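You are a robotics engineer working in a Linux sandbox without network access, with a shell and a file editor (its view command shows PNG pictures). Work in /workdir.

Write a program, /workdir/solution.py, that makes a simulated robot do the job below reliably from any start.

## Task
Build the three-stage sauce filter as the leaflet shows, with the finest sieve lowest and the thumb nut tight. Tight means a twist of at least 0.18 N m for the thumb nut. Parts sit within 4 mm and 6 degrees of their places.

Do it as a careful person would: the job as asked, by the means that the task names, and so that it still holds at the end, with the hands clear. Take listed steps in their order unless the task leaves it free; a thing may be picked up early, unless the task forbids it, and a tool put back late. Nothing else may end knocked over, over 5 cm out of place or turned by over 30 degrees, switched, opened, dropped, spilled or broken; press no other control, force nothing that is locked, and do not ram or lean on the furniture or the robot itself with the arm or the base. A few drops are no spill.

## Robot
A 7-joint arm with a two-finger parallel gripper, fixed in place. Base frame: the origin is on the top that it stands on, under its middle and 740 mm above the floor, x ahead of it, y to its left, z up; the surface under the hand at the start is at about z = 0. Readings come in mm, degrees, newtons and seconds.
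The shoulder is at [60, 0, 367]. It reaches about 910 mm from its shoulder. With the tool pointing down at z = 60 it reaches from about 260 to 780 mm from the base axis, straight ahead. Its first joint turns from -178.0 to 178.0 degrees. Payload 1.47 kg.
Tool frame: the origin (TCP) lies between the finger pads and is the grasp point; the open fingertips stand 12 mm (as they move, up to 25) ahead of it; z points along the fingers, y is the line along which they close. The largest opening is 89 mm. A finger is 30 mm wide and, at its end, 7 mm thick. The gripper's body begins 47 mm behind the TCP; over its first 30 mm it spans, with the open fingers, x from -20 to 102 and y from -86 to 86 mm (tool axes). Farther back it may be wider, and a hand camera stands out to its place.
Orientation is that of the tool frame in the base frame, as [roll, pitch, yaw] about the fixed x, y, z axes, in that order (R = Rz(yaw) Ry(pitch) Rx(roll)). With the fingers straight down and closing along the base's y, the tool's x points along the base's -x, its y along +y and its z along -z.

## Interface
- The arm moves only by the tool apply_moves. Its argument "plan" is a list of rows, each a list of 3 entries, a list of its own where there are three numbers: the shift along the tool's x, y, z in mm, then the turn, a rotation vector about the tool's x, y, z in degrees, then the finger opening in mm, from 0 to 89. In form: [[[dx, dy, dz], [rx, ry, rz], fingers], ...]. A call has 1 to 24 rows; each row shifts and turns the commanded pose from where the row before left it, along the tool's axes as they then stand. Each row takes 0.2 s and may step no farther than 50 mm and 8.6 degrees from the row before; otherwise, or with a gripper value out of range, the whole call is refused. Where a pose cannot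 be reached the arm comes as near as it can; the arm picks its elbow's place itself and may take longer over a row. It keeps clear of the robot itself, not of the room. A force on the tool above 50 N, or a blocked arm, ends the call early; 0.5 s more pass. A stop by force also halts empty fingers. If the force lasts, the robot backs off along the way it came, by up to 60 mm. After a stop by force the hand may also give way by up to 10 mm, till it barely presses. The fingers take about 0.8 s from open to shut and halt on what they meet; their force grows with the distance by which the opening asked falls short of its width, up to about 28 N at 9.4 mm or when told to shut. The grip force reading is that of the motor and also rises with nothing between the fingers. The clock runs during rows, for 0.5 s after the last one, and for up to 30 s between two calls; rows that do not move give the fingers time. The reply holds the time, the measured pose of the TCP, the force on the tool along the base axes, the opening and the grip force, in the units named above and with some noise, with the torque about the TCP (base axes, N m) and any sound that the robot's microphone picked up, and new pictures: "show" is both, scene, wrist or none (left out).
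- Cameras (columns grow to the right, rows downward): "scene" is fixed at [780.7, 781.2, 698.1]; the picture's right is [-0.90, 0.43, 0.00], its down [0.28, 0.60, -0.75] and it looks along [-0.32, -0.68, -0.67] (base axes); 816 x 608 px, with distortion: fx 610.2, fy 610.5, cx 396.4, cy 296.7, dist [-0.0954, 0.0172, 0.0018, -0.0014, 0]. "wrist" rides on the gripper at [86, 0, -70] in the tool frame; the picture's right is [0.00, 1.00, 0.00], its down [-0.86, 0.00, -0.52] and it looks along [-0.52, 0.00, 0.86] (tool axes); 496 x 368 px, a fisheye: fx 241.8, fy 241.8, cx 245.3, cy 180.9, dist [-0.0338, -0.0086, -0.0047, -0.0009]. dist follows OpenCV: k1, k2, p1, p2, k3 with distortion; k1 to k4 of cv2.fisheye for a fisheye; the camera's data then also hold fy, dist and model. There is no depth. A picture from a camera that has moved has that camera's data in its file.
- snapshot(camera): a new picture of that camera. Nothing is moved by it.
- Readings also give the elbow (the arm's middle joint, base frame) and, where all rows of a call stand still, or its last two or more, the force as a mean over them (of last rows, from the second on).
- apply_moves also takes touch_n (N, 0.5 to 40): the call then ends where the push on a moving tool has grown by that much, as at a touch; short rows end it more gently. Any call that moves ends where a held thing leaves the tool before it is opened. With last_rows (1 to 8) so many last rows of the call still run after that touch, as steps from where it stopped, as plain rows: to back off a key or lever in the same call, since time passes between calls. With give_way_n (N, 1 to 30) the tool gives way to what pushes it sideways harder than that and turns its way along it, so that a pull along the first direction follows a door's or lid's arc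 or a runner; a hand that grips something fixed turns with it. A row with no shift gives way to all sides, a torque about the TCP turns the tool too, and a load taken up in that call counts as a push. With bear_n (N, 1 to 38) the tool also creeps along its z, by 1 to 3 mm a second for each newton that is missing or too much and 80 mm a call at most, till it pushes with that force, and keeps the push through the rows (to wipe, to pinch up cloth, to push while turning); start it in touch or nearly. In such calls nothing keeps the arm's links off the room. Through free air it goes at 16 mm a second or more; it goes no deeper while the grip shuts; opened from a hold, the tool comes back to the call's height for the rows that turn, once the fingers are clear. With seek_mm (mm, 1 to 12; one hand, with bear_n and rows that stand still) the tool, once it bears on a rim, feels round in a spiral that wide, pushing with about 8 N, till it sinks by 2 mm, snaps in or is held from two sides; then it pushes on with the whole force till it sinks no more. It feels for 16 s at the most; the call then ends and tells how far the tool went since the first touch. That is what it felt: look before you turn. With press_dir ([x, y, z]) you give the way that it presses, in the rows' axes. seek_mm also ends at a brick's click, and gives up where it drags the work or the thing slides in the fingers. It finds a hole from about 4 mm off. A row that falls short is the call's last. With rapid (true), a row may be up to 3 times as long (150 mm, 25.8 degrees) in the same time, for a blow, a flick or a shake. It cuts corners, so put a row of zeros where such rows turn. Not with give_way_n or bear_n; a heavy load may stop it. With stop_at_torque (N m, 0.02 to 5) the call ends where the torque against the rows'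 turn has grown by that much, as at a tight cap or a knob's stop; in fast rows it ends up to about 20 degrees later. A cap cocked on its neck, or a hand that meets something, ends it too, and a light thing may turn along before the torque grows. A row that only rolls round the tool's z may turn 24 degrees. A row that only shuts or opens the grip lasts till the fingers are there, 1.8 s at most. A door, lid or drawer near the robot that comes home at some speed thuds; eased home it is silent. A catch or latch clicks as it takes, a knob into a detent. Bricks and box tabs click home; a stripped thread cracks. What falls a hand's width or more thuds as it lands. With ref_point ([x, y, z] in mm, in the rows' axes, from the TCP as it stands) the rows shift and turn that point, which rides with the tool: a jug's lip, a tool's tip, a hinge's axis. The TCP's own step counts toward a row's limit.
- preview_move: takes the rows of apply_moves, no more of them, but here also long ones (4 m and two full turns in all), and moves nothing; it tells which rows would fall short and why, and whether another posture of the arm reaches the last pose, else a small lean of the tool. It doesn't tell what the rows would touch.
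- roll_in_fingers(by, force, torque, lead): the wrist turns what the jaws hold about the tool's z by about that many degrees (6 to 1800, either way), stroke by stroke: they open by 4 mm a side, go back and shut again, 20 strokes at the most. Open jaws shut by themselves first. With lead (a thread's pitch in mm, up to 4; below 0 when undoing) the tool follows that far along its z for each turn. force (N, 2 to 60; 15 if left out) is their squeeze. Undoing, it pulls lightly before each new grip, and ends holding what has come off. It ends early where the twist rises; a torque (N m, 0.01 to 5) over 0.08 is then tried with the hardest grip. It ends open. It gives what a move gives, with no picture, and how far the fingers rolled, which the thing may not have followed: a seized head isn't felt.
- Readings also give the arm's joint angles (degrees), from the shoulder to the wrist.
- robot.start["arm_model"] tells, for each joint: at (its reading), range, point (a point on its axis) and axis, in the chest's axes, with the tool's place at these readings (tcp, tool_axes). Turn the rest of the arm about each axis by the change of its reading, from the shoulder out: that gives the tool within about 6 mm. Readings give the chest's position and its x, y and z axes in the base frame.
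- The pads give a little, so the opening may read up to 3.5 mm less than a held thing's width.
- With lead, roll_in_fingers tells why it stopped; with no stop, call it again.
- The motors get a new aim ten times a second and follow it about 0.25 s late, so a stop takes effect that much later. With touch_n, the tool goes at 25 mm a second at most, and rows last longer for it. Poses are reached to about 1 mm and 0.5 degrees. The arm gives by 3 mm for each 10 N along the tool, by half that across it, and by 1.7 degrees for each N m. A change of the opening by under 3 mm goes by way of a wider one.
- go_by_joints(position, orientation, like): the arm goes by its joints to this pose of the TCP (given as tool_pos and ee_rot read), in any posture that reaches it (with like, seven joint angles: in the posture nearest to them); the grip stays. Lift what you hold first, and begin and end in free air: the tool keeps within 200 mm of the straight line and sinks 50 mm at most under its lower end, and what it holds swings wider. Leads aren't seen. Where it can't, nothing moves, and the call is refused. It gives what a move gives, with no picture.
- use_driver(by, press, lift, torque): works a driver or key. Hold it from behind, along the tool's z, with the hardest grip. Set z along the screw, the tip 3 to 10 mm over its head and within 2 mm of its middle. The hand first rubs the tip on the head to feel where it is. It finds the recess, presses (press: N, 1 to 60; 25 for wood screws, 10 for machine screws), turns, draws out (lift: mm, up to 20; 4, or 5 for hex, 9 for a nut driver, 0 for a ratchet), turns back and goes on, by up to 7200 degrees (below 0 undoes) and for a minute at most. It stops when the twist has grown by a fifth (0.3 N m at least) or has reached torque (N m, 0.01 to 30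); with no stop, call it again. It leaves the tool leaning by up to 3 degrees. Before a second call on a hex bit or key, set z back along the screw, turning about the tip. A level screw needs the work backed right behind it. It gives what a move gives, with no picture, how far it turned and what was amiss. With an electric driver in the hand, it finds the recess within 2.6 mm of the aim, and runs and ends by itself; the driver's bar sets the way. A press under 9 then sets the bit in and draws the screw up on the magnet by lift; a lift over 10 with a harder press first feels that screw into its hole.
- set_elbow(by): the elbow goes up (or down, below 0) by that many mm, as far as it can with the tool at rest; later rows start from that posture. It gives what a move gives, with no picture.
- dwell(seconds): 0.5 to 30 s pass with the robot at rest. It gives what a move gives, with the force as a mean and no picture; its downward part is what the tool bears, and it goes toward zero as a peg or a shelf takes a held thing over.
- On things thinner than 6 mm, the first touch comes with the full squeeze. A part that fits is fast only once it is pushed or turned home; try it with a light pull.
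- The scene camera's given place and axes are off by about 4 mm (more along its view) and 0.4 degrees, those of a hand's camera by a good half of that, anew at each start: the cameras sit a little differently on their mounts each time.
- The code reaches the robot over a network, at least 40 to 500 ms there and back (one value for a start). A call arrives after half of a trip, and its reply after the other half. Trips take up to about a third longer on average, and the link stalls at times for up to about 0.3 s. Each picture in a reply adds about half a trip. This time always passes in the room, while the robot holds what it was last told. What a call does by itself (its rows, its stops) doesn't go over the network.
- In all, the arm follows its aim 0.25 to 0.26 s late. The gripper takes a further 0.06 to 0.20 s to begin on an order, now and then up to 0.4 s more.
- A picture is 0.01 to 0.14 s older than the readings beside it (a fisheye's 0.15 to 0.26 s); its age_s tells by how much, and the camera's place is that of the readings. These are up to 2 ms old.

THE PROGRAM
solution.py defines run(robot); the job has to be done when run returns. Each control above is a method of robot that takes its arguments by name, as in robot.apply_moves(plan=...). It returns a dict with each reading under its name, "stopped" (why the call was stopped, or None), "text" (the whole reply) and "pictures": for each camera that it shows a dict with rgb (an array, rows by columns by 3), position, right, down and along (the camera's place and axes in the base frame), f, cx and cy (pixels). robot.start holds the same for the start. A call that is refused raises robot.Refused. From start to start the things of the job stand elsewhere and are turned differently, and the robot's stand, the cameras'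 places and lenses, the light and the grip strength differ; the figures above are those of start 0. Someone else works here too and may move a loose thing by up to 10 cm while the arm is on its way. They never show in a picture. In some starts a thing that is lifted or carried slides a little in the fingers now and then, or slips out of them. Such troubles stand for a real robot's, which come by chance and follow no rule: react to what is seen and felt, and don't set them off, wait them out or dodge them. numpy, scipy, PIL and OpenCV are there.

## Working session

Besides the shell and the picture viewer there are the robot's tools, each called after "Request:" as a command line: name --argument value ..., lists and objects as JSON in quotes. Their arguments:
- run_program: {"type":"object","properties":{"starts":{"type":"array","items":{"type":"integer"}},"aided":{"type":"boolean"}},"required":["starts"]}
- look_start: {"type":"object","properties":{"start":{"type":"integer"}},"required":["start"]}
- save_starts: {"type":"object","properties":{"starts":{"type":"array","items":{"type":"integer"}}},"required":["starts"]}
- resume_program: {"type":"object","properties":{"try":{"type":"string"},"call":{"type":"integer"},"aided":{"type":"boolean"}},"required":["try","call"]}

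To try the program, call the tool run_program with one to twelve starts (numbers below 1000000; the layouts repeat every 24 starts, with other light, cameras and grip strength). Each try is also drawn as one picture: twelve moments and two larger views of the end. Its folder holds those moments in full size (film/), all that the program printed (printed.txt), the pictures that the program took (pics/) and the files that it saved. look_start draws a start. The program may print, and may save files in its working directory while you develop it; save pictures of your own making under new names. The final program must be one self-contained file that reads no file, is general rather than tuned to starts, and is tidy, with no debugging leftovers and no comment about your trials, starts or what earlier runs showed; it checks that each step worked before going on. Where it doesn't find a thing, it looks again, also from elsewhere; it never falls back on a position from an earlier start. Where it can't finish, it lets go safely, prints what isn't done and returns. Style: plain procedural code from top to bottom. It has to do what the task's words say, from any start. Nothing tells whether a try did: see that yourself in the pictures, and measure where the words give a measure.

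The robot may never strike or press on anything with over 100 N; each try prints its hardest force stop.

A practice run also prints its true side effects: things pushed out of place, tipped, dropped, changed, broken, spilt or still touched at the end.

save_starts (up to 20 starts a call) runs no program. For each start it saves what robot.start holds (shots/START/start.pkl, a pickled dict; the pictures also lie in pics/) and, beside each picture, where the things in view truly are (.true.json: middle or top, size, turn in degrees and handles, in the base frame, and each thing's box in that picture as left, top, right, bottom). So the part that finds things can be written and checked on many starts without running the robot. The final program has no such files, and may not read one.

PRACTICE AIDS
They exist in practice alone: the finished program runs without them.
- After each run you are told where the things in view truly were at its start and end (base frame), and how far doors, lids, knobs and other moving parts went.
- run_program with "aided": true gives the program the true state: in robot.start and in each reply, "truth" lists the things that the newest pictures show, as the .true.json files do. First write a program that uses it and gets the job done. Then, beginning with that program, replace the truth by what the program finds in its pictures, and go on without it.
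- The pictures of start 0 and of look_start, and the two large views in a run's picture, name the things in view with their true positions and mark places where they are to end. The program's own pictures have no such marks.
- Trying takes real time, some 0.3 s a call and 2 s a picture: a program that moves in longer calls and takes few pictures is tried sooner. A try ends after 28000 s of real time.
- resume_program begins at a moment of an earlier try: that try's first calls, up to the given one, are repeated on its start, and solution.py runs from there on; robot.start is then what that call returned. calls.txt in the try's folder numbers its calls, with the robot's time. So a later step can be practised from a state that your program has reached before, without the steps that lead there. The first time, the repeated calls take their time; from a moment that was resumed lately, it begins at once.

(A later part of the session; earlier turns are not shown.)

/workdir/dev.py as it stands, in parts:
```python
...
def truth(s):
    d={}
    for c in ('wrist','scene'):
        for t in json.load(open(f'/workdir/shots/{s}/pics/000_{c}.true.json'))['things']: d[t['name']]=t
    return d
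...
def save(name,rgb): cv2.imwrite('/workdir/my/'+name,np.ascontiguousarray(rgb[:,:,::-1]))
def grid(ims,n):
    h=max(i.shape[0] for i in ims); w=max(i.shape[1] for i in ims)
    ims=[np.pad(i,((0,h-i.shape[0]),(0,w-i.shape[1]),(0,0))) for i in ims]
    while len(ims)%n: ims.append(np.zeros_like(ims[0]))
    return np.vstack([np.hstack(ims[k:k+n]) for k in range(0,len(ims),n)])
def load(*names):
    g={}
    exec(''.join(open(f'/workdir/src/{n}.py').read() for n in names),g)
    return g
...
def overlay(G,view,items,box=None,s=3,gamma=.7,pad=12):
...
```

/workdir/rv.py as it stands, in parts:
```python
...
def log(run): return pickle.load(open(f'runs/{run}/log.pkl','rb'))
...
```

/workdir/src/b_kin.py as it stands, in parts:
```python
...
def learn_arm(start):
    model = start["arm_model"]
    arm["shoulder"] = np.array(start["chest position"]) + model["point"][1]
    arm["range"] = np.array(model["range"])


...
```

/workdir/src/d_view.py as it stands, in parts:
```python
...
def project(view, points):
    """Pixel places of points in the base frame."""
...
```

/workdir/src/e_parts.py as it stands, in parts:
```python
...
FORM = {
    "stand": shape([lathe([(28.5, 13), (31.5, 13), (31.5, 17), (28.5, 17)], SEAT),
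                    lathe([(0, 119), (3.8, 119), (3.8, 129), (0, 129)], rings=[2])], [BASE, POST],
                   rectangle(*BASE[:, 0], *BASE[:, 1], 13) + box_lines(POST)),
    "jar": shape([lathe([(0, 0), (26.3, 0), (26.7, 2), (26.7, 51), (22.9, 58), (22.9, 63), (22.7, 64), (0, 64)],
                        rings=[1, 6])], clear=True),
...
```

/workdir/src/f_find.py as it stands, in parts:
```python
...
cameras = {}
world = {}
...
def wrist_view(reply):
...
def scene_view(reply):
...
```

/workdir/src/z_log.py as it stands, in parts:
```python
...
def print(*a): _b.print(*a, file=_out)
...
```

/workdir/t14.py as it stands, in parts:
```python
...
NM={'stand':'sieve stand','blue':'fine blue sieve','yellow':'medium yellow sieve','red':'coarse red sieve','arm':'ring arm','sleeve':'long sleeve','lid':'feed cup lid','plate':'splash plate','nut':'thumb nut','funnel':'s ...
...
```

```bash
cd /workdir; cat src/i_survey.py src/j_work.py src/z_log.py
```

```text
# ---------------------------------------------------------------- looking over the table

SEEN = 0.3
fitted = []


class Stuck(Exception):
    """The job can't go on."""


def view_from_above(robot, place, away, height, show="wrist"):
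    """Looks down on a place from a height, with the camera on the side that a direction points to."""
    out = (place - arm["shoulder"]) * [1, 1, 0]
    position = arm["shoulder"] * [1, 1, 0] + unit(out) * np.clip(np.linalg.norm(out), 300, 600) + height * UP
    joints, _ = posture(frame(turn(UP, bearing(away)) @ np.diag([1.0, -1, -1]), position), joints_now())
    if joints is not None:
        travel(robot, joints)
    return look(robot, show=show)


def strip():
    """The part of the table that the things lie on."""
    return world["stand"] @ frame(p=[50, 0, 0]), (300, 500)


def far_side():
    """The direction across the strip that points away from the robot."""
    across = world["stand"][:3, 0]
    return across * np.sign(across @ (strip()[0][:3, 3] - arm["shoulder"]))


def remount(views, mount):
    views[0]["camera"]["mount"] = mount
    for view in views:
        view["T"] = view["told"] @ mount


def find(name, views, area, least=SEEN):
    """Looks for a thing and notes where it is; tells whether it was found."""
    if name == "leaflet":
        sides = [strip()[0] @ frame(turn(UP, a)) @ frame(p=[190, 0, 0]) for a in (0, 180)]
        q, T = search_flat(name, views, sides, 170)
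    elif "board" in name:
        q, T = search_flat(name, views, [strip()[0] @ frame(p=[0, 240 if "left" in name else -240, 0])], 70)
    else:
        q, T = search(name, views, area)
    say("find", name, q, T)
    if q > least:
        world[name] = T
    return q > least


def tune_cameras(views, scene):
    """Corrects both cameras' mounts by the things found so far."""
    names = [name for name in world if name in ORDER + ["stand"]]
    things = [[FORM[name], world[name], [5, 5, 2, 3, 3, 3] if name in ORDER else [5, 5, 0.3, 0.01, 0.01, 2]]
              for name in names]
    remount(views, calibrate(views, things + [[FINGER_EDGES, None, [1e-3] * 6]], [3, 3, 3, 0.2, 0.2, 0.2], (1.5, 1, 0.7)))
    world.update({name: thing[1] for name, thing in zip(names, things)})
    things = [[FORM[name], world[name], [0.01] * 6] for name in names]
    remount([scene], calibrate([scene], things, [4, 4, 6, 0.4, 0.4, 0.4], (6, 4, 2.5, 1.5, 1, 0.7)))


def survey(robot):
    """Finds the stand, the leaflet, the boards and the parts."""
    first = wrist_view(robot.start)
    eye = scene_view(robot.start)["T"]
    centre = eye[:3, 3] - eye[:3, 2] * eye[2, 3] / eye[2, 2]
    rise_to(robot, 340)
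    views = []
    for offset in (0, 40, -40):
        out = turn(UP, offset) @ ((centre - arm["shoulder"]) * [1, 1, 0])
        views += view_from_above(robot, arm["shoulder"] + out, out, 340)
        remount(views + [first], calibrate(views + [first], [[FINGER_EDGES, None, [1e-3] * 6]], [3, 3, 3, 0.2, 0.2, 0.2],
                                           (6, 4, 2.5, 1.5, 1, 0.7)))
        learn_table(views + [first], centre)
        if find("stand", views, (frame(p=centre), (300, 300)), 0.35):
            break
    else:
        raise Stuck("the stand was not found")
    views, scenes = [], []
    along = np.cross(UP, far_side())
    for offset in np.array([1, 0, -1]) * np.copysign(270, along @ (tool()[:3, 3] - strip()[0][:3, 3])):
        wrist, scene = view_from_above(robot, strip()[0][:3, 3] + offset * along, far_side(), 310, "both")
        views.append(wrist)
        scenes.append(scene)
    scene = max(scenes, key=lambda view: view["free"].mean())
    learn_table(views, strip()[0][:3, 3])
    learn_table([scene], strip()[0][:3, 3])
    find("stand", views, (world["stand"], (200, 200)))
    for name in ("blue", "yellow", "red", "sleeve", "arm", "lid", "plate", "nut"):
        find(name, views, strip())
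    tune_cameras(views, scene)
    find("holder", views, strip(), 0.4)
    for name in ("funnel", "cup", "jar"):
        find(name, views + [scene], strip())
    for name in ("leaflet", "left board", "right board"):
        find(name, views + [scene], None, 0.15)
    for name in ORDER:
        if name in world:
            world[name] = refit(name, world[name], views)[1]
    if "funnel" in world and "holder" not in world:
        world["holder"] = frame(p=world["funnel"][:3, 3] - 2 * UP)


def hunt(robot, name):
    """Looks for a part from several sides till it is found."""
    world.pop(name, None)
    hand["opening"] = 89.0
    rise_to(robot, 300)
    along, views = np.cross(UP, far_side()), []
    for height, back, swivel in ((310, 0, 0), (280, 90, 35), (330, 160, -35)):
        for offset in np.array([1, 0, -1]) * np.copysign(250, along @ (tool()[:3, 3] - strip()[0][:3, 3])):
            place = strip()[0][:3, 3] + offset * along - back * far_side()
            wrist, scene = view_from_above(robot, place, turn(UP, swivel) @ far_side(), height, "both")
            views.append(wrist)
        if find(name, views[-3:] + [scene], strip(), SEEN - 0.04):
            return
    raise Stuck(f"the {name} was not found")


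def track(name, views, reach=130):
    """Brings a thing's pose up to date; where it is gone from its place, looks round about. Tells whether it shows."""
    q, T = refit(name, world[name], views)
    say("track", name, q, T)
    if q < SEEN + 0.1:
        if name == "leaflet":
            other_q, other = search_flat(name, views, [world[name]], reach)
        else:
            other_q, other = search(name, views, (frame(p=carry(world[name], middle(name)) * [1, 1, 0]), (reach, reach)))
        say("   search", name, other_q, other)
        if other_q > q + 0.08:
            q, T = refit(name, other, views)
    if q > SEEN - 0.04:
        shift = T @ inverse(world[name])
        for other in [name] + (fitted if name == "stand" else []):
            world[other] = shift @ world[other]
    return q > SEEN - 0.04


def watch(views, target):
    """Checks that the other things in view are still where they were."""
    for name, T in list(world.items()):
        if name != target and name not in fitted and "board" not in name and shown(name, T, views) > 0.6:
            if max(quality(name, settle(name, T, [view]), [view]) for view in screened(name, T, views)) < 0.22:
                track(name, views)


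# ---------------------------------------------------------------- taking and placing

def distance(name, a, b):
    """How far apart two poses of a part are: at its grip (mm) and in its axis (degrees)."""
    point, k = GRIP[name][1] * UP, 0 if name == "arm" else 2
    return np.linalg.norm(carry(a, point) - carry(b, point)), angle(a[:3, k], b[:3, k])


def let_go(robot, rise):
    """Opens the fingers and draws the hand back."""
    name, hand["part"] = hand["part"], None
    set_fingers(robot, gape(name, False))
    slide(robot, shifted(hand["aim"], rise * way_in(hand["aim"])))


def pick(robot, name, plan, banned):
    """Takes a part as planned, if it is where the plan has it, and lifts it."""
    _, planned, grip, joints = plan
    world[name] = planned
    travel(robot, joints)
    hand["opening"] = gape(name, True)
    views = look(robot, show="both")
    if not track(name, views[:1]) and not track(name, views):
        hunt(robot, name)
        return False
    watch(views, name)
    apart, turned = distance(name, planned, world[name])
    T = world[name] @ grip
    if apart > 25 or turned > 8 or pick_room(name, T) < 1:
        return False
    close = look(robot, shifted(T, 40 * way_in(T)))
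    q, pose = refit(name, world[name], close)
    say("close", name, q, pose)
    if q < SEEN or distance(name, pose, world[name])[0] > 8:
        slide(robot, shifted(T, HOVER * way_in(T)))
        return False
    pose = world[name] = refit(name, pose, close + views[:1])[1]
    T = pose @ grip
    if not follow(robot, line(hand["aim"], shifted(T, 35 * way_in(T)), 5) + line(shifted(T, 35 * way_in(T)), T, 4), touch_n=4):
        say("blocked", name, 0, tool())
        banned.append(T)
        slide(robot, shifted(T, HOVER * way_in(T)))
        return False
    set_fingers(robot, 0)
    held = inverse(tool()) @ pose
    held[1, 3] -= carry(held, GRIP[name][1] * UP)[1]
    hand["part"], hand["grip"] = name, inverse(held)
    say("shut", name, hand["reply"]["opening"], held)
    if abs(hand["reply"]["opening"] - GRIP[name][0] + 0.5) > 3:
        banned.append(T)
        let_go(robot, HOVER)
        return False
    follow(robot, line(hand["aim"], shifted(T, 10 * UP), 5) + line(shifted(T, 10 * UP), shifted(T, HOVER * UP), 20))
    return True


def measure_grip(view):
    """Finds how the part sits in the fingers; it may have slid in them."""
    name, held = hand["part"], inverse(hand["grip"])
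    views = [dict(view, T=inverse(view["tool"]) @ view["T"])]
    down = -view["tool"][2, :3] * [1, 0, 1]
    T = fit(FORM[name], held, views, [2, 0.5, 0.4, 0.3, 0.7, 0.3], (2.5, 1.5, 1.0, 0.7))
    poses = [(quality(name, T, views) + 0.06, T)]
    for slid in (0, 3, 6, 9, 12, 15) if poses[0][0] < 0.75 else ():
        for tilt in (0,) if name == "nut" else (-10, 0, 10):
            guess = moved(held, np.r_[slid * down, 0, tilt, 0], fingertip(GRIP[name][0]) * UP)
            T = fit(FORM[name], guess, views, [3, 0.5, 2, 0.5, 1.5 if name == "nut" else 5, 0.5], (4, 2.5, 1.5, 1.0, 0.7))
            poses.append((quality(name, T, views), T))
    q, T = max(poses, key=lambda one: one[0])
    say("grip", name, q, inverse(held) @ T)
    hand["grip"] = inverse(T)
    world[name] = view["tool"] @ T


def locate(name, T, views):
    """Fits a level thing of known height to the views, from a pose that may be some millimetres off."""
    views = screened(name, T, views)
    guesses = [T, sweep(name, T, views, 21, 3)[1]]
    poses = [fit(FORM[name], guess, views, [3, 3, 0.01, 0.01, 0.01, 3], (4, 2.5, 1.5, 1.0, 0.7)) for guess in guesses]
    return max(((quality(name, T, views), T) for T in poses), key=lambda one: one[0])


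def measure_mate(name, views):
    """Finds the part's mate anew; tells whether it shows."""
    mate = JOINT[name][0]
    q, T = locate(mate, world[mate], views)
    say("mate", mate, q, T)
    if q > 0.2:
        world[mate] = T
    return q > 0.2


def over(goal, turned, height):
    """The tool's pose that has the held part at a height over its goal."""
    return shifted(frame(turned, goal[:3, 3]) @ hand["grip"], height * UP)


def still_to_go(name):
    return world[name][2, 3] - JOINT[name][2]


def push_home(robot, name, turned, views):
    """Lowers the held part into its mate; tells whether it got all the way."""
    depth, end = JOINT[name][3], 7 if name == "nut" else 1.8
    for _ in range(3):
        if name == "arm":
            turned = seat(name)[:3, :3]
        views = look(robot, over(seat(name), turned, depth + 8)) + views[:1]
        measure_grip(views[0])
        measure_mate(name, views)
        if name == "arm":
            turned = seat(name)[:3, :3]
        top = over(seat(name), turned, depth + 3) @ inverse(tool()) @ hand["aim"]
        follow(robot, line(hand["aim"], top, 2.5) + line(top, shifted(top, -(depth + 5) * UP), 1.5 if depth < 10 else 3),
               touch_n=3)
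        say("pushed", name, still_to_go(name), inverse(seat(name)) @ world[name])
        before = np.inf
        while end < still_to_go(name) < before - 1:
            before = still_to_go(name)
            press(robot, 8, seek_mm=4)
            say("sought", name, still_to_go(name), inverse(seat(name)) @ world[name])
        if still_to_go(name) <= end:
            return True
        slide(robot, shifted(hand["aim"], (depth + 8 - still_to_go(name)) * UP), 10)
        views = []
    return False


def tighten(robot):
    """Screws the nut down."""
    hand["part"] = None
    for _ in range(3):
        reply = robot.roll_in_fingers(by=1800, force=15, torque=0.26, lead=1.0)
        take_note(reply, pose_of(reply))
        print({k: v for k, v in reply.items() if k in ("time_s", "tool_pos", "ee_rot", "opening", "fingers rolled", "strokes", "stopped", "heard")})
        if "torque asked" in (reply["stopped"] or ""):
            break
    hand["part"] = "nut"
    hand["grip"] = inverse(seat("nut")) @ tool()


def in_place(robot, name):
    """Looks whether a part sits in its place, and notes where it is."""
    hand["opening"] = 89.0
    views = screened(name, seat(name), look(robot))
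    q, level = locate(name, seat(name), views)
    T = fit(FORM[name], level, views, [3, 3, 3, 3, 3, 3], (4, 2.5, 1.5, 1.0, 0.7))
    say("level", name, q, inverse(seat(name)) @ level)
    say("check", name, quality(name, T, views), inverse(seat(name)) @ T)
    world[name] = level
    return True


def fit_part(robot, name):
    """Takes the held part to its place and fits it."""
    _, T, joints = best_place(name, hand["grip"], seat(name), JOINT[name][3] + 25, joints_now())
    if joints is None or not travel(robot, joints):
        return False
    views = look(robot)
    measure_grip(views[0])
    measure_mate(name, views)
    if not push_home(robot, name, T[:3, :3], views):
        return False
    if name == "nut":
        tighten(robot)
    let_go(robot, 70)
    return in_place(robot, name)


def put_aside(robot, name):
    """Stands the held part upright on a free spot."""
    goal = free_spot(name)
    _, T, joints = best_place(name, hand["grip"], goal, 40, joints_now())
    if joints is None or not travel(robot, joints):
        return False
    measure_grip(look(robot)[0])
    slide(robot, over(goal, T[:3, :3], 14))
    slide(robot, over(goal, T[:3, :3], -14), 1.5, touch_n=2)
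    let_go(robot, 70)
    return True


def recover(robot, name):
    """Finds a part that has fallen from the fingers."""
    print(f"The {name} slipped out; looking for it.")
    world[name] = shifted(world[name], -world[name][2, 3] * UP)
    hand["opening"] = 89.0
    rise_to(robot, 200)
    if not track(name, look(robot, show="both"), 160):
        hunt(robot, name)


def build(robot, name):
    """Gets one part into its place."""
    banned = []
    for _ in range(8):
        if name not in world:
            hunt(robot, name)
        plan = best_pick(name, seat(name), JOINT[name][3] + 25, GRIP[name][3], joints_now(), banned)
        aside = best_pick(name, free_spot(name), 40, 60, joints_now(), banned) if plan[0] > 12 else plan
        direct = plan[0] <= aside[0] + 6
        say("plan" if direct else "aside", name, plan[0] if direct else aside[0], aside[1])
        if not np.isfinite(aside[0] if not direct else plan[0]):
            raise Stuck(f"there is no way to take the {name}")
        try:
            if not pick(robot, name, plan if direct else aside, banned):
                continue
            if direct and fit_part(robot, name):
                fitted.append(name)
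                return
            if hand["part"] and not put_aside(robot, name):
                break
        except Slipped:
            recover(robot, name)
    raise Stuck(f"the {name} could not be fitted")


def run(robot):
    learn_arm(robot.start)
    take_note(robot.start, pose_of(robot.start))
    try:
        survey(robot)
        for name in ORDER:
            build(robot, name)
    except Stuck as trouble:
        print(f"Not done: {trouble}; still to fit: {', '.join(name for name in ORDER if name not in fitted)}.")
    rise_to(robot, 340)


# ---- development only: record every call
import pickle as _pickle, time as _time, traceback as _tb, copy as _copy
_run = run
_L = []
def say(tag, name, q, T):
    s = "" if T is None else f"{np.round(T[:3, 3], 1).tolist()} tilt {angle(T[:3, 2], UP):.1f}@{bearing(T[:3, 2]):.0f} yaw {bearing(T[:3, 0]):.1f}"
    print(f"#{len(_L[0].log) - 1} t{hand['reply']['time_s']:.0f} {tag} {name} {q:.2f} {s}")
class _Logged:
    def __init__(self, robot):
        self._r = robot; self.start = robot.start; self.Refused = robot.Refused; self.log = [("start", {}, robot.start, None)]
    def __getattr__(self, name):
        f = getattr(self._r, name)
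        def call(**kw):
            st = _copy.deepcopy({"world": world, "cameras": cameras, "fitted": fitted, "hand": {k: v for k, v in hand.items() if k != "reply"}})
            try: r = f(**kw)
            except self.Refused as e:
                self.log.append((name, kw, {"refused": str(e)}, st)); print("REFUSED", name, e); raise
            self.log.append((name, kw, r, st))
            if r.get("stopped") or "heard" in r or "out of reach" in r["text"]:
                print(f"#{len(self.log) - 1}  !", str(r.get("stopped")).split(";")[0].replace("the force on the tool changed by as much as was asked", "touch"), [(k, v) for k, v in r.items() if "heard" in k or "reach" in k], r.get("contact_force"))
            return r
        return call
import io as _io, builtins as _b
_out = _io.StringIO()
def print(*a): _b.print(*a, file=_out)
def run(robot):
    _L.append(_Logged(robot))
    try: _run(_L[0])
    except Exception: print(_tb.format_exc()[-900:])
    finally:
        _pickle.dump(_L[0].log, open("log.pkl", "wb")); open("out.txt", "w").write(_out.getvalue())
        _b.print("cpu", round(_time.process_time(), 1), "fitted", len(fitted), "|".join(l for l in _out.getvalue().splitlines() if l[:1] not in "#{")[-500:])
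```

View /workdir/start0/pics/000_scene.png

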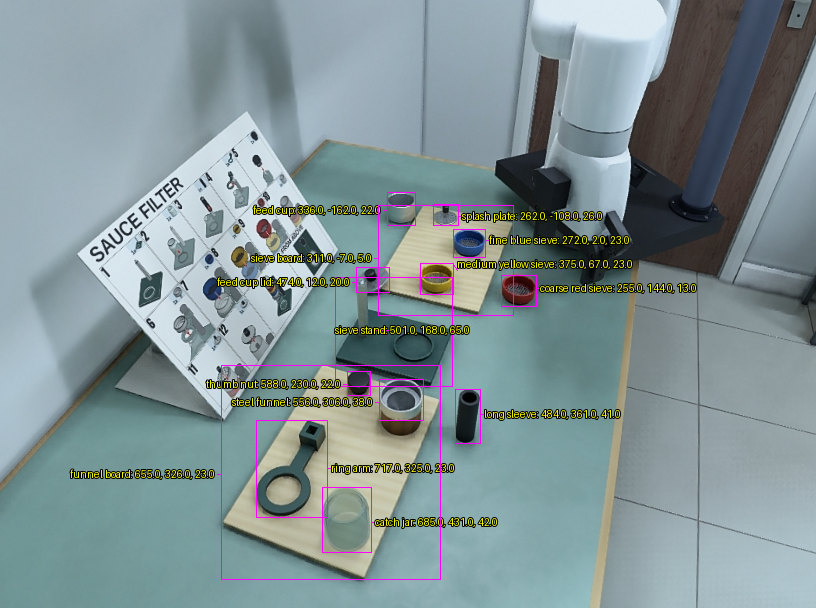

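```bash
cd /workdir; ls runs; ls runs/011_start12; cat runs/011_start12/out.txt | cut -c1-170 | sed -n 1,140p; cat o.sh rv.py t14.py par.sh
```

```text
002_start1
004_start15
005_start19
006_start0
007_start21
008_start21
009_start0
009_start1
009_start10
009_start11
009_start13
009_start14
009_start16
009_start19
009_start21
009_start4
009_start6
009_start8
010_start0
010_start3
011_start0
011_start12
011_start17
011_start18
calls.txt
film
film.png
log.pkl
out.txt
pics
printed.txt
solution.py
#3 t5 find stand 0.36 [552.0, 117.4, -13.0] tilt 0.0@-16 yaw 148.6
#9 t15 find stand 0.24 [549.9, 115.9, -26.0] tilt 0.0@-33 yaw 151.4
#9 t15 find blue 0.58 [203.2, -35.5, 7.0] tilt 0.7@-89 yaw -0.1
#9 t15 find yellow 0.58 [348.8, 82.4, 8.3] tilt 1.3@-100 yaw 0.1
#9 t15 find red 0.63 [285.5, 1.2, 9.0] tilt 0.4@-5 yaw 0.1
#9 t15 find sleeve 0.66 [615.3, 376.3, 9.5] tilt 0.4@-126 yaw -0.0
#9 t15 find arm 0.62 [674.8, 297.3, 8.8] tilt 0.7@-76 yaw 45.0
#9 t15 find lid 0.70 [420.2, -26.7, 9.9] tilt 2.4@-91 yaw 0.1
#9 t15 find plate 0.58 [317.2, -80.1, 9.0] tilt 1.6@8 yaw -0.1
#9 t15 find nut 0.41 [701.3, 222.8, -1.5] tilt 1.3@112 yaw 0.0
#9 t15 find holder 0.13 [551.5, 318.2, -2.0] tilt 0.0@-175 yaw 0.0
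#9 t15 find funnel 0.55 [550.3, 310.3, 10.3] tilt 2.6@34 yaw -0.1
#9 t15 find cup 0.46 [274.6, -153.1, 9.1] tilt 3.8@-121 yaw 0.0
#9 t15 find jar 0.54 [678.8, 438.6, 9.5] tilt 0.3@-20 yaw 0.0
#9 t15 find leaflet 0.54 [595.3, 21.4, -12.0] tilt 0.0@-15 yaw -43.5
#9 t15 find left board 0.31 [308.5, -25.0, -12.0] tilt 0.0@-17 yaw 129.3
#9 t15 find right board 0.42 [652.0, 336.2, -12.0] tilt 0.0@-37 yaw 134.9
#9 t15 plan jar 1.21 [679.0, 438.7, 9.5] tilt 0.0@-96 yaw 0.0
#11 t48 track jar 0.51 [679.3, 439.1, 9.5] tilt 0.0@135 yaw 0.3
#12 t50 close jar 0.44 [678.8, 438.8, 9.5] tilt 0.0@170 yaw 0.2
#14 t55 shut jar 53.40 [-7.7, 0.0, 41.4] tilt 159.9@-0 yaw 15.7
#15  ! stopped in row 6: the held thing left the tool [] [0.1, -0.1, -0.7]
The jar slipped out; looking for it.
#17 t60 track jar 0.44 [672.5, 430.9, 9.5] tilt 0.0@162 yaw 0.7
#17 t60 plan jar 0.81 [672.5, 430.9, 9.5] tilt 0.0@162 yaw 0.7
#19 t63 track jar 0.46 [672.3, 430.9, 9.5] tilt 0.0@98 yaw 0.8
#20 t65 close jar 0.43 [672.0, 430.7, 9.5] tilt 0.0@158 yaw 1.0
#22 t70 shut jar 53.90 [-3.3, -0.0, 42.9] tilt 170.0@1 yaw 30.3
#26 t77 grip jar 0.59 [0.2, -0.0, 0.9] tilt 0.3@-159 yaw -0.0
#26 t77 mate stand 0.28 [555.1, 115.6, -12.0] tilt 0.0@5 yaw 151.4
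#27 t78 grip jar 0.62 [0.1, 0.1, 0.6] tilt 0.2@5 yaw -0.0
#27 t78 mate stand 0.26 [554.9, 115.6, -12.0] tilt 0.0@14 yaw 151.3
#28  ! stopped in row 7: touch [] [-0.3, 0.8, -0.3]
#28 t81 pushed jar 5.15 [-0.9, 0.2, 5.2] tilt 0.3@-23 yaw -166.3
#29 t99 sought jar 0.91 [0.2, -1.2, 0.9] tilt 0.8@30 yaw -162.5
#32 t103 level jar 0.45 [0.4, -1.3, 0.0] tilt 0.0@55 yaw 0.0
#32 t103 check jar 0.55 [0.1, -1.7, 2.5] tilt 0.2@-180 yaw 0.0
#32 t103 plan sleeve 0.63 [615.5, 374.8, 10.0] tilt 0.0@-164 yaw -0.0
#35 t109 track sleeve 0.66 [614.8, 375.3, 10.0] tilt 0.0@167 yaw 0.0
#36 t111 close sleeve 0.61 [615.0, 374.7, 10.0] tilt 0.0@-174 yaw 0.1
#38 t116 shut sleeve 26.80 [0.1, -0.1, 76.2] tilt 179.9@90 yaw 30.1
#41 t123 grip sleeve 0.85 [-0.1, 0.0, -0.0] tilt 0.1@-33 yaw -0.0
#41 t123 mate stand 0.39 [551.0, 119.0, -12.0] tilt 0.0@31 yaw 152.0
#42 t124 grip sleeve 0.82 [0.2, 0.2, 0.0] tilt 0.2@-126 yaw 0.0
#42 t124 mate stand 0.47 [550.7, 118.8, -12.0] tilt 0.0@47 yaw 151.8
#43  ! stopped in row 8: touch [] [0.8, -0.8, 0.9]
#43 t126 pushed sleeve 107.49 [-1.3, 1.4, 107.5] tilt 0.3@-32 yaw 149.5
#44 t136 sought sleeve 27.39 [-4.1, -0.7, 27.4] tilt 0.5@-175 yaw 149.4
#45 t154 sought sleeve -0.61 [-5.5, 6.2, -0.6] tilt 0.6@95 yaw 147.9
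#48 t159 level sleeve 0.50 [-5.4, 6.7, 0.0] tilt 0.0@100 yaw -0.0
#48 t159 check sleeve 0.50 [-5.6, 6.5, 1.0] tilt 0.3@134 yaw -0.1
#48 t159 plan arm 0.87 [675.4, 295.7, 10.0] tilt 0.0@-146 yaw 45.3
#51 t164 track arm 0.75 [675.3, 296.7, 10.0] tilt 0.0@124 yaw 45.0
#52 t166 close arm 0.75 [674.8, 296.5, 10.0] tilt 0.0@94 yaw 45.0
#54 t171 shut arm 26.20 [0.3, 0.0, 33.9] tilt 179.9@-135 yaw -90.0
#57 t177 grip arm 0.71 [0.2, 1.2, -5.9] tilt 0.3@146 yaw -0.4
#57 t177 mate stand 0.38 [548.0, 109.9, -12.0] tilt 0.0@41 yaw 148.6
#58 t178 grip arm 0.78 [0.0, 0.0, 0.0] tilt 0.1@110 yaw -0.0
#58 t178 mate stand 0.39 [548.0, 109.6, -12.0] tilt 0.0@41 yaw 148.6
#59  ! stopped in row 6: touch [] [-0.2, -0.1, -0.7]
#59 t181 pushed arm 31.87 [-1.0, 0.1, 31.9] tilt 0.3@-85 yaw -0.0
#60  ! stopped in row 2: it sank and bears again, or is held from two sides [] [-0.1, -0.1, 0.2]
#60 t186 sought arm -0.94 [-3.9, -2.8, -0.9] tilt 0.4@139 yaw -0.6
#63 t190 level arm 0.56 [-4.3, -3.8, 0.0] tilt 0.0@22 yaw -0.7
#63 t190 check arm 0.62 [-3.9, -3.9, -0.0] tilt 1.2@18 yaw -0.2
#63 t190 plan nut 1.46 [701.3, 222.3, -0.0] tilt 0.0@96 yaw 0.1
#65 t194 track nut 0.47 [700.0, 222.8, -0.0] tilt 0.0@-101 yaw 0.0
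#66 t196 close nut 0.46 [700.1, 222.9, -0.0] tilt 0.0@-94 yaw 0.0
#67  ! stopped in row 11: touch [] [-0.8, 0.1, 0.6]
#67 t200 blocked nut 0.00 [700.8, 222.6, 32.3] tilt 179.9@-165 yaw 59.9
#68 t201 plan nut 1.44 [700.1, 222.9, -0.0] tilt 0.0@-96 yaw -0.1
#70 t204 track nut 0.45 [699.9, 223.2, -0.0] tilt 0.0@-103 yaw -0.1
#71 t206 close nut 0.47 [700.1, 223.4, -0.0] tilt 0.0@-105 yaw -0.4
#72  ! stopped in row 11: touch [] [-1.0, 0.6, -0.3]
#72 t209 blocked nut 0.00 [700.4, 223.9, 32.2] tilt 179.9@164 yaw 74.3
#73 t211 plan nut 1.45 [700.0, 223.3, -0.0] tilt 0.0@-104 yaw -0.7
#75 t214 track nut 0.46 [700.4, 222.9, -0.0] tilt 0.0@-62 yaw -0.9
#76 t216 close nut 0.46 [700.1, 223.1, -0.0] tilt 0.0@-85 yaw -1.2
#78 t220 shut nut 33.60 [-0.8, -0.0, 34.7] tilt 179.9@45 yaw 89.9
#81 t225 grip nut 0.37 [-0.1, -2.6, -0.1] tilt 0.9@-89 yaw 0.0
#81 t225 mate arm 0.52 [554.0, 110.7, 95.0] tilt 0.0@169 yaw 147.8
#82 t226 grip nut 0.26 [0.0, -0.3, -0.2] tilt 0.4@-90 yaw 0.0
#82 t226 mate arm 0.49 [554.0, 110.8, 95.0] tilt 0.0@173 yaw 148.0
#83  ! stopped in row 5: touch [] [-0.1, -0.8, 0.0]
#83 t229 pushed nut 7.82 [0.5, 0.4, 7.8] tilt 0.1@50 yaw -179.9
#84 t246 sought nut 6.64 [-5.7, 5.9, 6.6] tilt 0.4@-14 yaw -179.6
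{'stopped': None, 'time_s': 312.9, 'tool_pos': [557.6, 103.7, 161.2], 'ee_rot': [-178.7, -0.6, 178.2], 'opening': 49.8, 'fingers rolled': 1140.0, 'strokes': 7}
{'stopped': None, 'time_s': 375.0, 'tool_pos': [556.0, 103.6, 160.8], 'ee_rot': [-179.9, -0.7, 178.6], 'opening': 49.7, 'fingers rolled': 900.0, 'strokes': 6}
#87  ! the twist at the wrist rose to the torque asked for [] [0.1, -0.7, -0.6]
{'stopped': 'the twist at the wrist rose to the torque asked for', 'time_s': 399.4, 'tool_pos': [556.7, 102.7, 160.1], 'ee_rot': [179.0, -0.4, -94.3], 'opening': 48.4, 'f
#90 t403 level nut 0.43 [-6.0, 4.7, -0.0] tilt 0.0@-87 yaw 0.0
#90 t403 check nut 0.50 [-6.1, 4.6, -1.8] tilt 3.6@-48 yaw 0.1
#90 t403 plan funnel 2.91 [551.9, 311.6, 10.0] tilt 0.0@57 yaw -0.1
#92 t415 track funnel 0.63 [559.0, 307.5, 12.0] tilt 0.0@-37 yaw 0.1
#93 t417 close funnel 0.61 [558.7, 307.3, 12.0] tilt 0.0@-62 yaw 1.0
#95 t423 shut funnel 57.70 [-7.1, -0.2, 62.9] tilt 169.9@2 yaw -75.2
#96  ! stopped in row 7: the held thing left the tool [] [0.0, 0.4, 0.2]
The funnel slipped out; looking for it.
#98 t427 track funnel 0.53 [559.3, 308.3, 10.0] tilt 0.0@-93 yaw 2.1
#98 t427 plan funnel 2.80 [559.3, 308.3, 10.0] tilt 0.0@-93 yaw 2.1
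#100 t439 track funnel 0.65 [558.9, 308.1, 12.0] tilt 0.0@-10 yaw 2.8
#101 t442 close funnel 0.67 [558.5, 307.9, 12.0] tilt 0.0@-11 yaw 4.4
#103 t447 shut funnel 57.70 [7.4, 0.0, 63.0] tilt 169.9@-180 yaw -30.5
#106 t452 grip funnel 0.62 [0.3, 0.2, 0.2] tilt 0.2@-168 yaw 0.0
#106 t452 mate arm 0.55 [556.7, 103.8, 95.0] tilt 0.0@178 yaw 151.9
#107 t454 grip funnel 0.65 [0.0, -0.0, 0.1] tilt 0.1@-18 yaw 0.0
#107 t454 mate arm 0.42 [556.2, 103.4, 95.0] tilt 0.0@178 yaw 152.0
#108  ! stopped in row 16: touch [] [-0.1, -0.2, 0.8]
#108 t459 pushed funnel 1.07 [0.7, -0.0, 1.1] tilt 0.1@-163 yaw -119.6
#111 t463 level funnel 0.67 [0.6, 0.1, 0.0] tilt 0.0@-165 yaw 0.1
#111 t463 check funnel 0.66 [0.5, -0.3, 0.9] tilt 0.6@160 yaw 0.2
#111 t463 plan blue 2.99 [206.7, -36.7, 10.0] tilt 0.0@177 yaw -0.2
#113 t467 track blue 0.55 [204.3, -36.7, 10.0] tilt 0.0@151 yaw 0.3
#114 t469 close blue 0.64 [203.2, -36.6, 9.1] tilt 1.5@175 yaw 0.5
#116 t474 shut blue 57.60 [7.3, -0.0, 32.6] tilt 149.9@180 yaw -0.1
#119 t480 grip blue 0.59 [-0.3, 0.0, 0.1] tilt 0.3@8 yaw -0.0
#119 t480 mate funnel 0.36 [481.5, 142.3, 68.0] tilt 0.0@-23 yaw 148.9
#120 t481 grip blue 0.52 [-0.0, 0.1, -0.0] tilt 0.1@-150 yaw 0.0
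#120 t481 mate funnel 0.37 [481.6, 142.2, 68.0] tilt 0.0@-12 yaw 149.0
#121  ! stopped in row 10: touch [] [-0.5, -1.3, 0.5]
#121 t485 pushed blue 1.59 [-0.0, -0.5, 1.6] tilt 0.2@22 yaw -134.9
#124 t489 level blue 0.49 [-0.0, -0.2, 0.0] tilt 0.0@-36 yaw 0.0
#124 t489 check blue 0.53 [-1.7, -1.7, 2.0] tilt 1.9@17 yaw 0.1
#124 t489 plan yellow 1.43 [350.5, 80.7, 10.0] tilt 0.0@-139 yaw 0.1
#126 t495 track yellow 0.62 [348.3, 81.5, 10.0] tilt 0.0@71 yaw 0.4
#127 t499 close yellow 0.59 [348.5, 81.1, 10.0] tilt 0.0@101 yaw 0.7
#129 t504 shut yellow 57.10 [1.5, 0.0, 32.2] tilt 170.2@-180 yaw 75.1
#133 t510 grip yellow 0.52 [-0.3, -0.6, -0.2] tilt 0.2@10 yaw 0.0
#133 t510 mate blue 0.39 [482.3, 141.9, 112.5] tilt 0.0@109 yaw 148.7
#134 t512 grip yellow 0.60 [-0.1, -0.1, -0.0] tilt 0.2@54 yaw -0.0
#134 t512 mate blue 0.38 [482.2, 141.7, 112.5] tilt 0.0@113 yaw 148.7
#135  ! stopped in row 10: touch [] [-0.1, 0.1, 0.4]
#135 t515 pushed yellow 1.72 [-0.0, -0.1, 1.7] tilt 0.1@40 yaw -179.9
#138 t519 level yellow 0.56 [0.6, 0.0, 0.0] tilt 0.0@-16 yaw 0.0
#138 t519 check yellow 0.57 [0.1, -0.9, 1.8] tilt 0.4@21 yaw 0.0
#138 t519 plan red 1.68 [287.2, 0.1, 10.0] tilt 0.0@126 yaw 0.1
#140 t523 track red 0.57 [285.7, 0.3, 10.0] tilt 0.0@44 yaw 0.2
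#141 t527 close red 0.53 [284.7, 0.2, 10.0] tilt 0.0@11 yaw 0.6
#143 t532 shut red 58.10 [4.5, 0.0, 32.2] tilt 159.9@-179 yaw 0.0
#147 t540 grip red 0.45 [-0.3, 0.0, 0.1] tilt 0.2@49 yaw -0.0
#!/bin/bash
# o.sh RUN from to : compact log
sed -n "/$2/,/${3:-NOTHING}/p" /workdir/runs/$1/out.txt | sed 's/ yaw -\?0\.[0-9]$//; s/ tilt 0\.[0-3]@-\?[0-9]*//; s/ \[\] / /; s/stopped in row/row/; s/, /,/g' | cut -c1-${4:-170}
# view logged wrist pictures with the state the program had just after: rv.py run call:names ...
from dev import *
import glob
G=load(*sorted(p[4:-3] for p in glob.glob('src/[a-j]_*.py')))
G['say']=lambda *a:None
def log(run): return pickle.load(open(f'runs/{run}/log.pkl','rb'))
def restore(L,i,after=True):
    st=L[min(i+1,len(L)-1) if after else i][3]
    G['learn_arm'](L[0][2])
    for k in ('world','cameras','hand'): G[k].clear(); G[k].update(st[k])
    G['fitted'][:]=st['fitted']; G['hand']['reply']=L[i][2]
def tile(L,i,names,cam='wrist',size=400,pad=25):
    restore(L,i); v=G[cam+'_view'](L[i][2])
    items=[(G['FORM'][n],G['world'][n]) for n in names if n in G['world']]
    im=overlay(G,v,items,s=size,pad=pad) if items else cv2.resize(v['rgb'],None,fx=size/v['rgb'].shape[1],fy=size/v['rgb'].shape[1],interpolation=cv2.INTER_AREA)
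    cv2.putText(im,str(i),(2,12),0,.45,(255,255,0)); return im
if __name__=='__main__':
    ims=[]
    for a in sys.argv[1:]:
        if '_start' in a: L=log(a); continue
        p=(a+'::').split(':'); ims.append(tile(L,int(p[0]),p[1].split(','),'scene' if p[2] else 'wrist'))
    save('rv.png',grid(ims,min(4,len(ims))))
# offline: survey from logged pictures, compare with truth, then plan everything
from rv import *
import time,builtins
globals().update({k:v for k,v in G.items() if k not in('__builtins__',)})
NM={'stand':'sieve stand','blue':'fine blue sieve','yellow':'medium yellow sieve','red':'coarse red sieve','arm':'ring arm','sleeve':'long sleeve','lid':'feed cup lid','plate':'splash plate','nut':'thumb nut','funnel':'steel funnel','cup':'feed cup','jar':'catch jar'}
class Fake:
    Refused=KeyError
    def __init__(s,L):
        s.start=L[0][2]; P=[e[2] for e in L[1:] if 'wrist' in e[2].get('pictures',{})]; s.last=s.start
        s.both=[r for r in P if 'scene' in r['pictures']][:3]; s.one=[r for r in P[:3] if 'scene' not in r['pictures']] or [s.both[1]]
        s.one+=s.one[-1:]*3
    def go_by_joints(s,**k): return s.last
    def apply_moves(s,show=None,**k):
        if show: s.last=(s.both if show=='both' else s.one).pop(0)
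        return s.last
Q={}
def note(tag,n,q,T): Q[n]=q
def replay(run):
    L=log(run); R=Fake(L)
    for k in ('world','cameras','fitted'): G[k].clear()
    hand.update(opening=89.,part=None); G['say']=note; Q.clear()
    learn_arm(R.start); take_note(R.start,pose_of(R.start)); survey(R); return L
def plan_all():
    out=[]; q=np.array([0,0,0,110,0,60,0.])
    for n in ORDER:
        if n not in world: world[n]=seat(n); continue
        p=best_pick(n,seat(n),JOINT[n][3]+25,GRIP[n][3],q,[]); tag=f'{n} {p[0]:.0f}'
        if p[0]>12: tag+=f' aside {best_pick(n,free_spot(n),40,60,q,[])[0]:.0f}'
        if p[0]>6: out.append(tag)
        world[n]=seat(n)
    return ', '.join(out)
if __name__=='__main__':
  for run in sys.argv[1:]:
    t0=time.time(); L=replay(run); s=int(run.split('start')[1]); tr=truth(s%24); out=[]
    for n,m in NM.items():
        if n not in world: out.append(f'{n} MISSING {Q.get(n,0):.2f}'); continue
        p=FORM[n]['points']; c=carry(world[n],(p.max(0)+p.min(0)*[1,1,0])/2); e=np.linalg.norm(c-tr[m]['centre']); t=angle(world[n][:3,2],UP); dt=min(abs(t-tr[m]['tilt']),abs(180-t-tr[m]['tilt']) if n=='sleeve' else 999)
        if e>4 or dt>5 or Q[n]<.36: out.append(f"{n} q{Q[n]:.2f} {e:.0f}mm tilt {t:.0f}/{tr[m]['tilt']}")
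    pickle.dump((dict(world),dict(cameras)),open(f'my/world_{run}.pkl','wb'))
    print(run,f'{time.time()-t0:.0f}s stand {Q["stand"]:.2f}',[f'{Q[n]:.2f}' for n in('leaflet','left board','right board','holder')],' | '.join(out),' PLAN',plan_all(),flush=True)
#!/bin/bash
# par.sh script args... : two procs
cd /workdir; export OMP_NUM_THREADS=1 OPENBLAS_NUM_THREADS=1; s=$1; shift; a=(); b=(); i=0; for x in "$@"; do if ((i++%2)); then a+=($x); else b+=($x); fi; done
python $s "${a[@]}" > o1.txt 2>&1 & python $s "${b[@]}" > o2.txt 2>&1; wait; cat o2.txt o1.txt
```

```bash
cd /workdir; for r in 010_start0 010_start3 011_start0 011_start17 011_start18; do echo "== $r"; grep -n "nut\|twist\|rolled\|turns too" runs/$r/out.txt | grep -v "find\|plan\|track\|close\|blocked" | cut -c1-200 | head -12; done; python - <<'E'
import pickle,glob,json
L=pickle.load(open('runs/011_start12/log.pkl','rb'))
for i in (83,84,85,87):
    print(i,L[i][0],{k:v for k,v in L[i][1].items() if k!='plan'}, L[i][2]['text'][:900].replace('\n',' | '))
names=set()
for f in glob.glob('shots/*/pics/*scene.true.json'):
    d=json.load(open(f)); d=d if isinstance(d,list) else d.get('things',d)
    names|={t['name'] for t in d}
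print(names)
E
```

```text
== 010_start0
== 010_start3
== 011_start0
39:Not done: there is no way to take the sleeve; still to fit: sleeve, arm, nut, funnel, blue, yellow, red, cup, plate, lid.
== 011_start17
232:Not done: the jar could not be fitted; still to fit: jar, sleeve, arm, nut, funnel, blue, yellow, red, cup, plate, lid.
== 011_start18
63:#60 t176 shut nut 33.40 [-0.2, -0.0, 31.1] tilt 179.8@153 yaw -105.1
64:#64 t181 grip nut 0.40 [0.3, 1.0, -0.0] tilt 0.3@76 yaw 0.0
66:#65 t182 grip nut 0.37 [-0.1, 0.0, -0.0] tilt 0.2@80 yaw 0.0
69:#66 t184 pushed nut 7.37 [0.6, 0.1, 7.4] tilt 0.4@86 yaw -165.3
70:#67 t202 sought nut 7.08 [-2.8, 1.5, 7.1] tilt 0.7@101 yaw -169.1
71:#69 t204 grip nut 0.37 [0.1, 0.4, 0.0] tilt 0.8@77 yaw 0.0
74:#70 t206 pushed nut 7.49 [0.1, -0.4, 7.5] tilt 0.1@-68 yaw -165.0
75:#71 t223 sought nut 6.80 [-5.2, 4.5, 6.8] tilt 0.2@-177 yaw -168.8
76:{'stopped': None, 'time_s': 286.6, 'tool_pos': [487.1, 70.7, 157.2], 'ee_rot': [179.6, 1.5, -155.6], 'opening': 48.3, 'fingers rolled': 910.0, 'strokes': 6}
77:{'stopped': None, 'time_s': 350.7, 'tool_pos': [487.5, 70.6, 154.2], 'ee_rot': [179.7, 1.2, -155.8], 'opening': 49.9, 'fingers rolled': 900.0, 'strokes': 6}
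78:#74  ! the twist at the wrist rose to the torque asked for [] [0.7, -0.6, -0.5]
79:{'stopped': 'the twist at the wrist rose to the torque asked for', 'time_s': 396.5, 'tool_pos': [487.5, 70.8, 153.0], 'ee_rot': [-179.3, -1.0, 0.3], 'opening': 49.1, 'fingers rolled': 364.0, 'strok
83 apply_moves {'touch_n': 3} time_s: 228.6 | tool_pos: [555.7, 114.5, 163.7] | ee_rot: [179.8, 1.1, 58.6] | contact_force: [-0.1, -0.8, 0.0] | moment: [0.03, 0.02, 0.05] | opening: 33.6 | gripper_force: 27.7 | joint angles: [8.1, 21.2, 5.4, 118.4, -4.4, 41.3, -42.1] | elbow: [213.6, 26.3, 620.3] | joints allow a turn about the tool's z of: [260.0, -170.0] | chest position: [-0.1, 0.0, 367.1] | chest axes: [[1.0, 0.0, 0.0], [0.0, 1.0, 0.0], [0.0, 0.0, 1.0]] | stopped in row 5: the force on the tool changed by as much as was asked; the commanded pose now lies on the row's line, as far along as the tool got
84 apply_moves {'bear_n': 8, 'press_dir': [0.01919744239968967, -0.0034900081304802457, 0.9998096209021794], 'seek_mm': 4} time_s: 245.7 | tool_pos: [558.0, 106.8, 162.5] | ee_rot: [179.5, 1.3, 58.9] | contact_force: [2.3, 0.3, 6.3] | mean force: [-0.62, -2.65, 7.44] | moment: [0.03, 0.2, 0.04] | opening: 33.6 | gripper_force: 27.6 | joint angles: [7.3, 21.3, 5.4, 118.5, -4.9, 40.9, -42.8] | elbow: [211.4, 25.3, 621.7] | joints allow a turn about the tool's z of: [260.0, -170.0] | the tool went since the first touch: [2.1, -7.7, -1.2] | chest position: [-0.1, 0.0, 367.1] | chest axes: [[1.0, 0.0, 0.0001], [0.0, 1.0, 0.0], [-0.0001, 0.0, 1.0]]
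85 roll_in_fingers {'by': 1800, 'force': 15, 'torque': 0.26, 'lead': 1.0} time_s: 312.9 | tool_pos: [557.6, 103.7, 161.2] | ee_rot: [-178.7, -0.6, 178.2] | contact_force: [-0.3, 0.3, 0.4] | mean force: [0.14, -0.06, -0.41] | moment: [0.01, 0.04, -0.02] | opening: 49.8 | gripper_force: 0.0 | joint angles: [53.5, 29.1, -43.8, 117.3, 26.8, 45.1, 175.3] | elbow: [193.3, 121.9, 603.5] | chest position: [-0.1, 0.0, 367.1] | chest axes: [[1.0, 0.0, 0.0], [0.0, 1.0, 0.0], [0.0, 0.0, 1.0]] | fingers rolled: 1140.0 | strokes: 7
87 roll_in_fingers {'by': 1800, 'force': 15, 'torque': 0.26, 'lead': 1.0} time_s: 399.4 | tool_pos: [556.7, 102.7, 160.1] | ee_rot: [179.0, -0.4, -94.3] | contact_force: [0.1, -0.7, -0.6] | mean force: [-0.12, -0.05, -0.07] | moment: [0.04, -0.04, 0.0] | opening: 48.4 | gripper_force: 0.0 | joint angles: [33.5, 23.2, -22.7, 118.1, 13.0, 42.2, 96.9] | elbow: [206.1, 70.4, 617.0] | chest position: [-0.1, 0.0, 367.1] | chest axes: [[1.0, 0.0, 0.0], [0.0, 1.0, 0.0], [0.0, 0.0, 1.0]] | fingers rolled: 134.0 | strokes: 3 | stopped: the twist at the wrist rose to the torque asked for
{'feed cup', 'splash plate', 'medium yellow sieve', 'sieve stand', 'catch jar', 'feed cup lid', 'steel funnel', 'fine blue sieve', 'funnel board', 'ring arm', 'thumb nut', 'long sleeve', 'filter leaflet', 'sieve board', 'coarse red sieve'}grep: runs/010_start0/out.txt: No such file or directory
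grep: runs/010_start3/out.txt: No such file or directory
```

```bash
cd /workdir; cat dev.py; timeout 560 ./par.sh t14.py 009_start4 009_start8 009_start11 009_start14 009_start19 011_start18 009_start10 009_start6
```

```text
import pickle,json,numpy as np,cv2,sys
sys.path.insert(0,'/workdir/src')
from a_geom import *
np.set_printoptions(precision=2,suppress=True,linewidth=170)
def start(s): return pickle.load(open(f'/workdir/shots/{s}/start.pkl','rb'))
def truth(s):
    d={}
    for c in ('wrist','scene'):
        for t in json.load(open(f'/workdir/shots/{s}/pics/000_{c}.true.json'))['things']: d[t['name']]=t
    return d
def proj(p,X):
    X=np.asarray(X,float); C=np.array([p['right'],p['down'],p['along']]); Y=(X-p['position'])@C.T
    z=np.maximum(Y[...,2],1e-3); x=Y[...,0]/z; y=Y[...,1]/z; k=p['dist']
    if p['model']=='fisheye':
        r=np.hypot(Y[...,0],Y[...,1])+1e-9; t=np.arctan2(r,Y[...,2]); td=t*(1+k[0]*t**2+k[1]*t**4+k[2]*t**6+k[3]*t**8)
        x=Y[...,0]/r*td; y=Y[...,1]/r*td
    else:
        r2=x*x+y*y; g=1+k[0]*r2+k[1]*r2**2+k[4]*r2**3
        x,y=x*g+2*k[2]*x*y+k[3]*(r2+2*x*x),y*g+k[2]*(r2+2*y*y)+2*k[3]*x*y
    return np.stack([x*p['f']+p['cx'],y*p['fy']+p['cy']],-1)
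def ortho(p,z,x0,x1,y0,y1,s=1.):
    xs=np.arange(x0,x1,1/s); ys=np.arange(y1,y0,-1/s)
    X,Y=np.meshgrid(xs,ys); uv=proj(p,np.stack([X,Y,np.full_like(X,z)],-1)).astype(np.float32)
    return cv2.remap(p['rgb'],uv[...,0],uv[...,1],cv2.INTER_LINEAR)
def save(name,rgb): cv2.imwrite('/workdir/my/'+name,np.ascontiguousarray(rgb[:,:,::-1]))
def grid(ims,n):
    h=max(i.shape[0] for i in ims); w=max(i.shape[1] for i in ims)
    ims=[np.pad(i,((0,h-i.shape[0]),(0,w-i.shape[1]),(0,0))) for i in ims]
    while len(ims)%n: ims.append(np.zeros_like(ims[0]))
    return np.vstack([np.hstack(ims[k:k+n]) for k in range(0,len(ims),n)])
def load(*names):
    g={}
    exec(''.join(open(f'/workdir/src/{n}.py').read() for n in names),g)
    return g
def pose_of(r): return frame(Rotation.from_euler('xyz', r['ee_rot'], degrees=True).as_matrix(), r['tool_pos'])
def plane_view(p,O,U,V,u0,u1,v0,v1,s,step=20,gamma=1):
    us=np.arange(u0,u1,1/s); vs=np.arange(v0,v1,1/s); A,B=np.meshgrid(us,vs)
    uv=proj(p,O+A[...,None]*U+B[...,None]*V).astype(np.float32)
    im=cv2.remap(p['rgb'],uv[...,0],uv[...,1],cv2.INTER_CUBIC)
    im=(255*(im/255.)**gamma).astype(np.uint8)
    if step:
      ov=im.copy()
      for u in range(int(np.ceil(u0/step))*step,int(u1),step):
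        x=int(round((u-u0)*s)); cv2.line(ov,(x,0),(x,im.shape[0]),(255,0,0) if u else (255,255,0),1); cv2.putText(im,str(u),(x+2,10),0,.35,(255,255,0))
      for v in range(int(np.ceil(v0/step))*step,int(v1),step):
        y=int(round((v-v0)*s)); cv2.line(ov,(0,y),(im.shape[1],y),(255,0,0) if v else (255,255,0),1); cv2.putText(im,str(v),(0,y-2),0,.35,(255,255,0))
      im=cv2.addWeighted(im,.7,ov,.3,0)
    return im
def overlay(G,view,items,box=None,s=3,gamma=.7,pad=12):
    uvs=[G['edges_in'](view,f,T)[1] for f,T in items]
    if box is None:
        a=np.vstack(uvs); lo=np.maximum(a.min(0)-pad,0).astype(int); hi=(a.max(0)+pad).astype(int); box=(*lo,*hi)
    im=view['rgb'][box[1]:box[3],box[0]:box[2]]
    if s>20: s=s/max(im.shape[:2])
    im=cv2.resize((255*(im/255.)**gamma).astype(np.uint8),None,fx=s,fy=s,interpolation=cv2.INTER_CUBIC)
    for k,uv in enumerate(uvs):
        for u in uv:
            cv2.circle(im,tuple(np.round(((u-box[:2]+.5)*s-.5)*16).astype(int).tolist()),14,[(255,0,255),(255,0,0),(0,0,255),(0,255,255)][k%4],-1,cv2.LINE_AA,4)
    return im
009_start4 34s stand 0.56 ['0.84', '0.54', '0.62', '0.23']   PLAN sleeve 13 aside 14, plate inf aside 3
009_start11 35s stand 0.54 ['0.79', '0.61', '0.70', '0.21']   PLAN sleeve 8
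009_start19 35s stand 0.59 ['0.82', '0.67', '0.70', '0.77']   PLAN nut inf aside inf
009_start10 34s stand 0.52 ['0.79', '0.59', '0.57', '0.72'] nut q0.47 2mm tilt 68/63 | cup q0.50 3mm tilt 22/17  PLAN sleeve 8, nut inf aside inf
009_start8 35s stand 0.48 ['0.76', '0.67', '0.68', '0.12'] nut q0.32 20mm tilt 0/94  PLAN nut inf aside 7
009_start14 33s stand 0.57 ['0.85', '0.62', '0.63', '0.15'] jar q0.33 2mm tilt 15/16  PLAN 
011_start18 36s stand 0.55 ['0.75', '0.61', '0.57', '0.21'] cup MISSING 0.29  PLAN 
009_start6 33s stand 0.54 ['0.77', '0.58', '0.62', '0.22'] nut q0.33 4mm tilt 0/63  PLAN 
```

```bash
cd /workdir; cat > t15.py <<'E'
# survey pictures round one thing: t15.py name RUN...
from t14 import *
def load_world(run):
    L=log(run); learn_arm(L[0][2]); w,c=pickle.load(open(f'my/world_{run}.pkl','rb')); world.clear(); world.update(w); cameras.clear(); cameras.update(c)
    return L,[e[2] for e in L[1:] if 'scene' in e[2].get('pictures',{})][:3]
if __name__=='__main__':
  n=sys.argv[1]; ims=[]
  for run in sys.argv[2:]:
    L,R=load_world(run); tr=truth(int(run.split('start')[1])%24)[NM[n]]; c=np.array(tr['centre'])
    vs=[wrist_view(r) for r in R]; vs.sort(key=lambda v:np.linalg.norm(v['T'][:3,3]-c)); 
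    for v in [vs[0],scene_view(R[1])]:
        u=project(v,c).astype(int); k=int(70*v['f'][0]/np.linalg.norm(v['T'][:3,3]-c))
        box=(max(0,u[0]-k),max(0,u[1]-k),u[0]+k,u[1]+k)
        ims.append(overlay(G,v,[(FORM[m],world[m]) for m in [n] if m in world],box=box,s=330))
    print(run,tr['centre'],tr['tilt'],tr.get('turn'), world.get(n,np.eye(4))[:3,2])
  save('rv.png',grid(ims,4))
E
python t15.py nut 009_start19 009_start10 009_start8 009_start6
```

```text
009_start19 [561.0, 134.0, 15.0] 64 None [-0.85 -0.37  0.38]
009_start10 [466.0, -27.0, 15.0] 63 None [ 0.67 -0.64  0.37]
009_start8 [649.0, 223.0, 17.0] 94 None [-0.  0.  1.]
009_start6 [506.0, 59.0, 15.0] 63 None [-0.  0.  1.]
```

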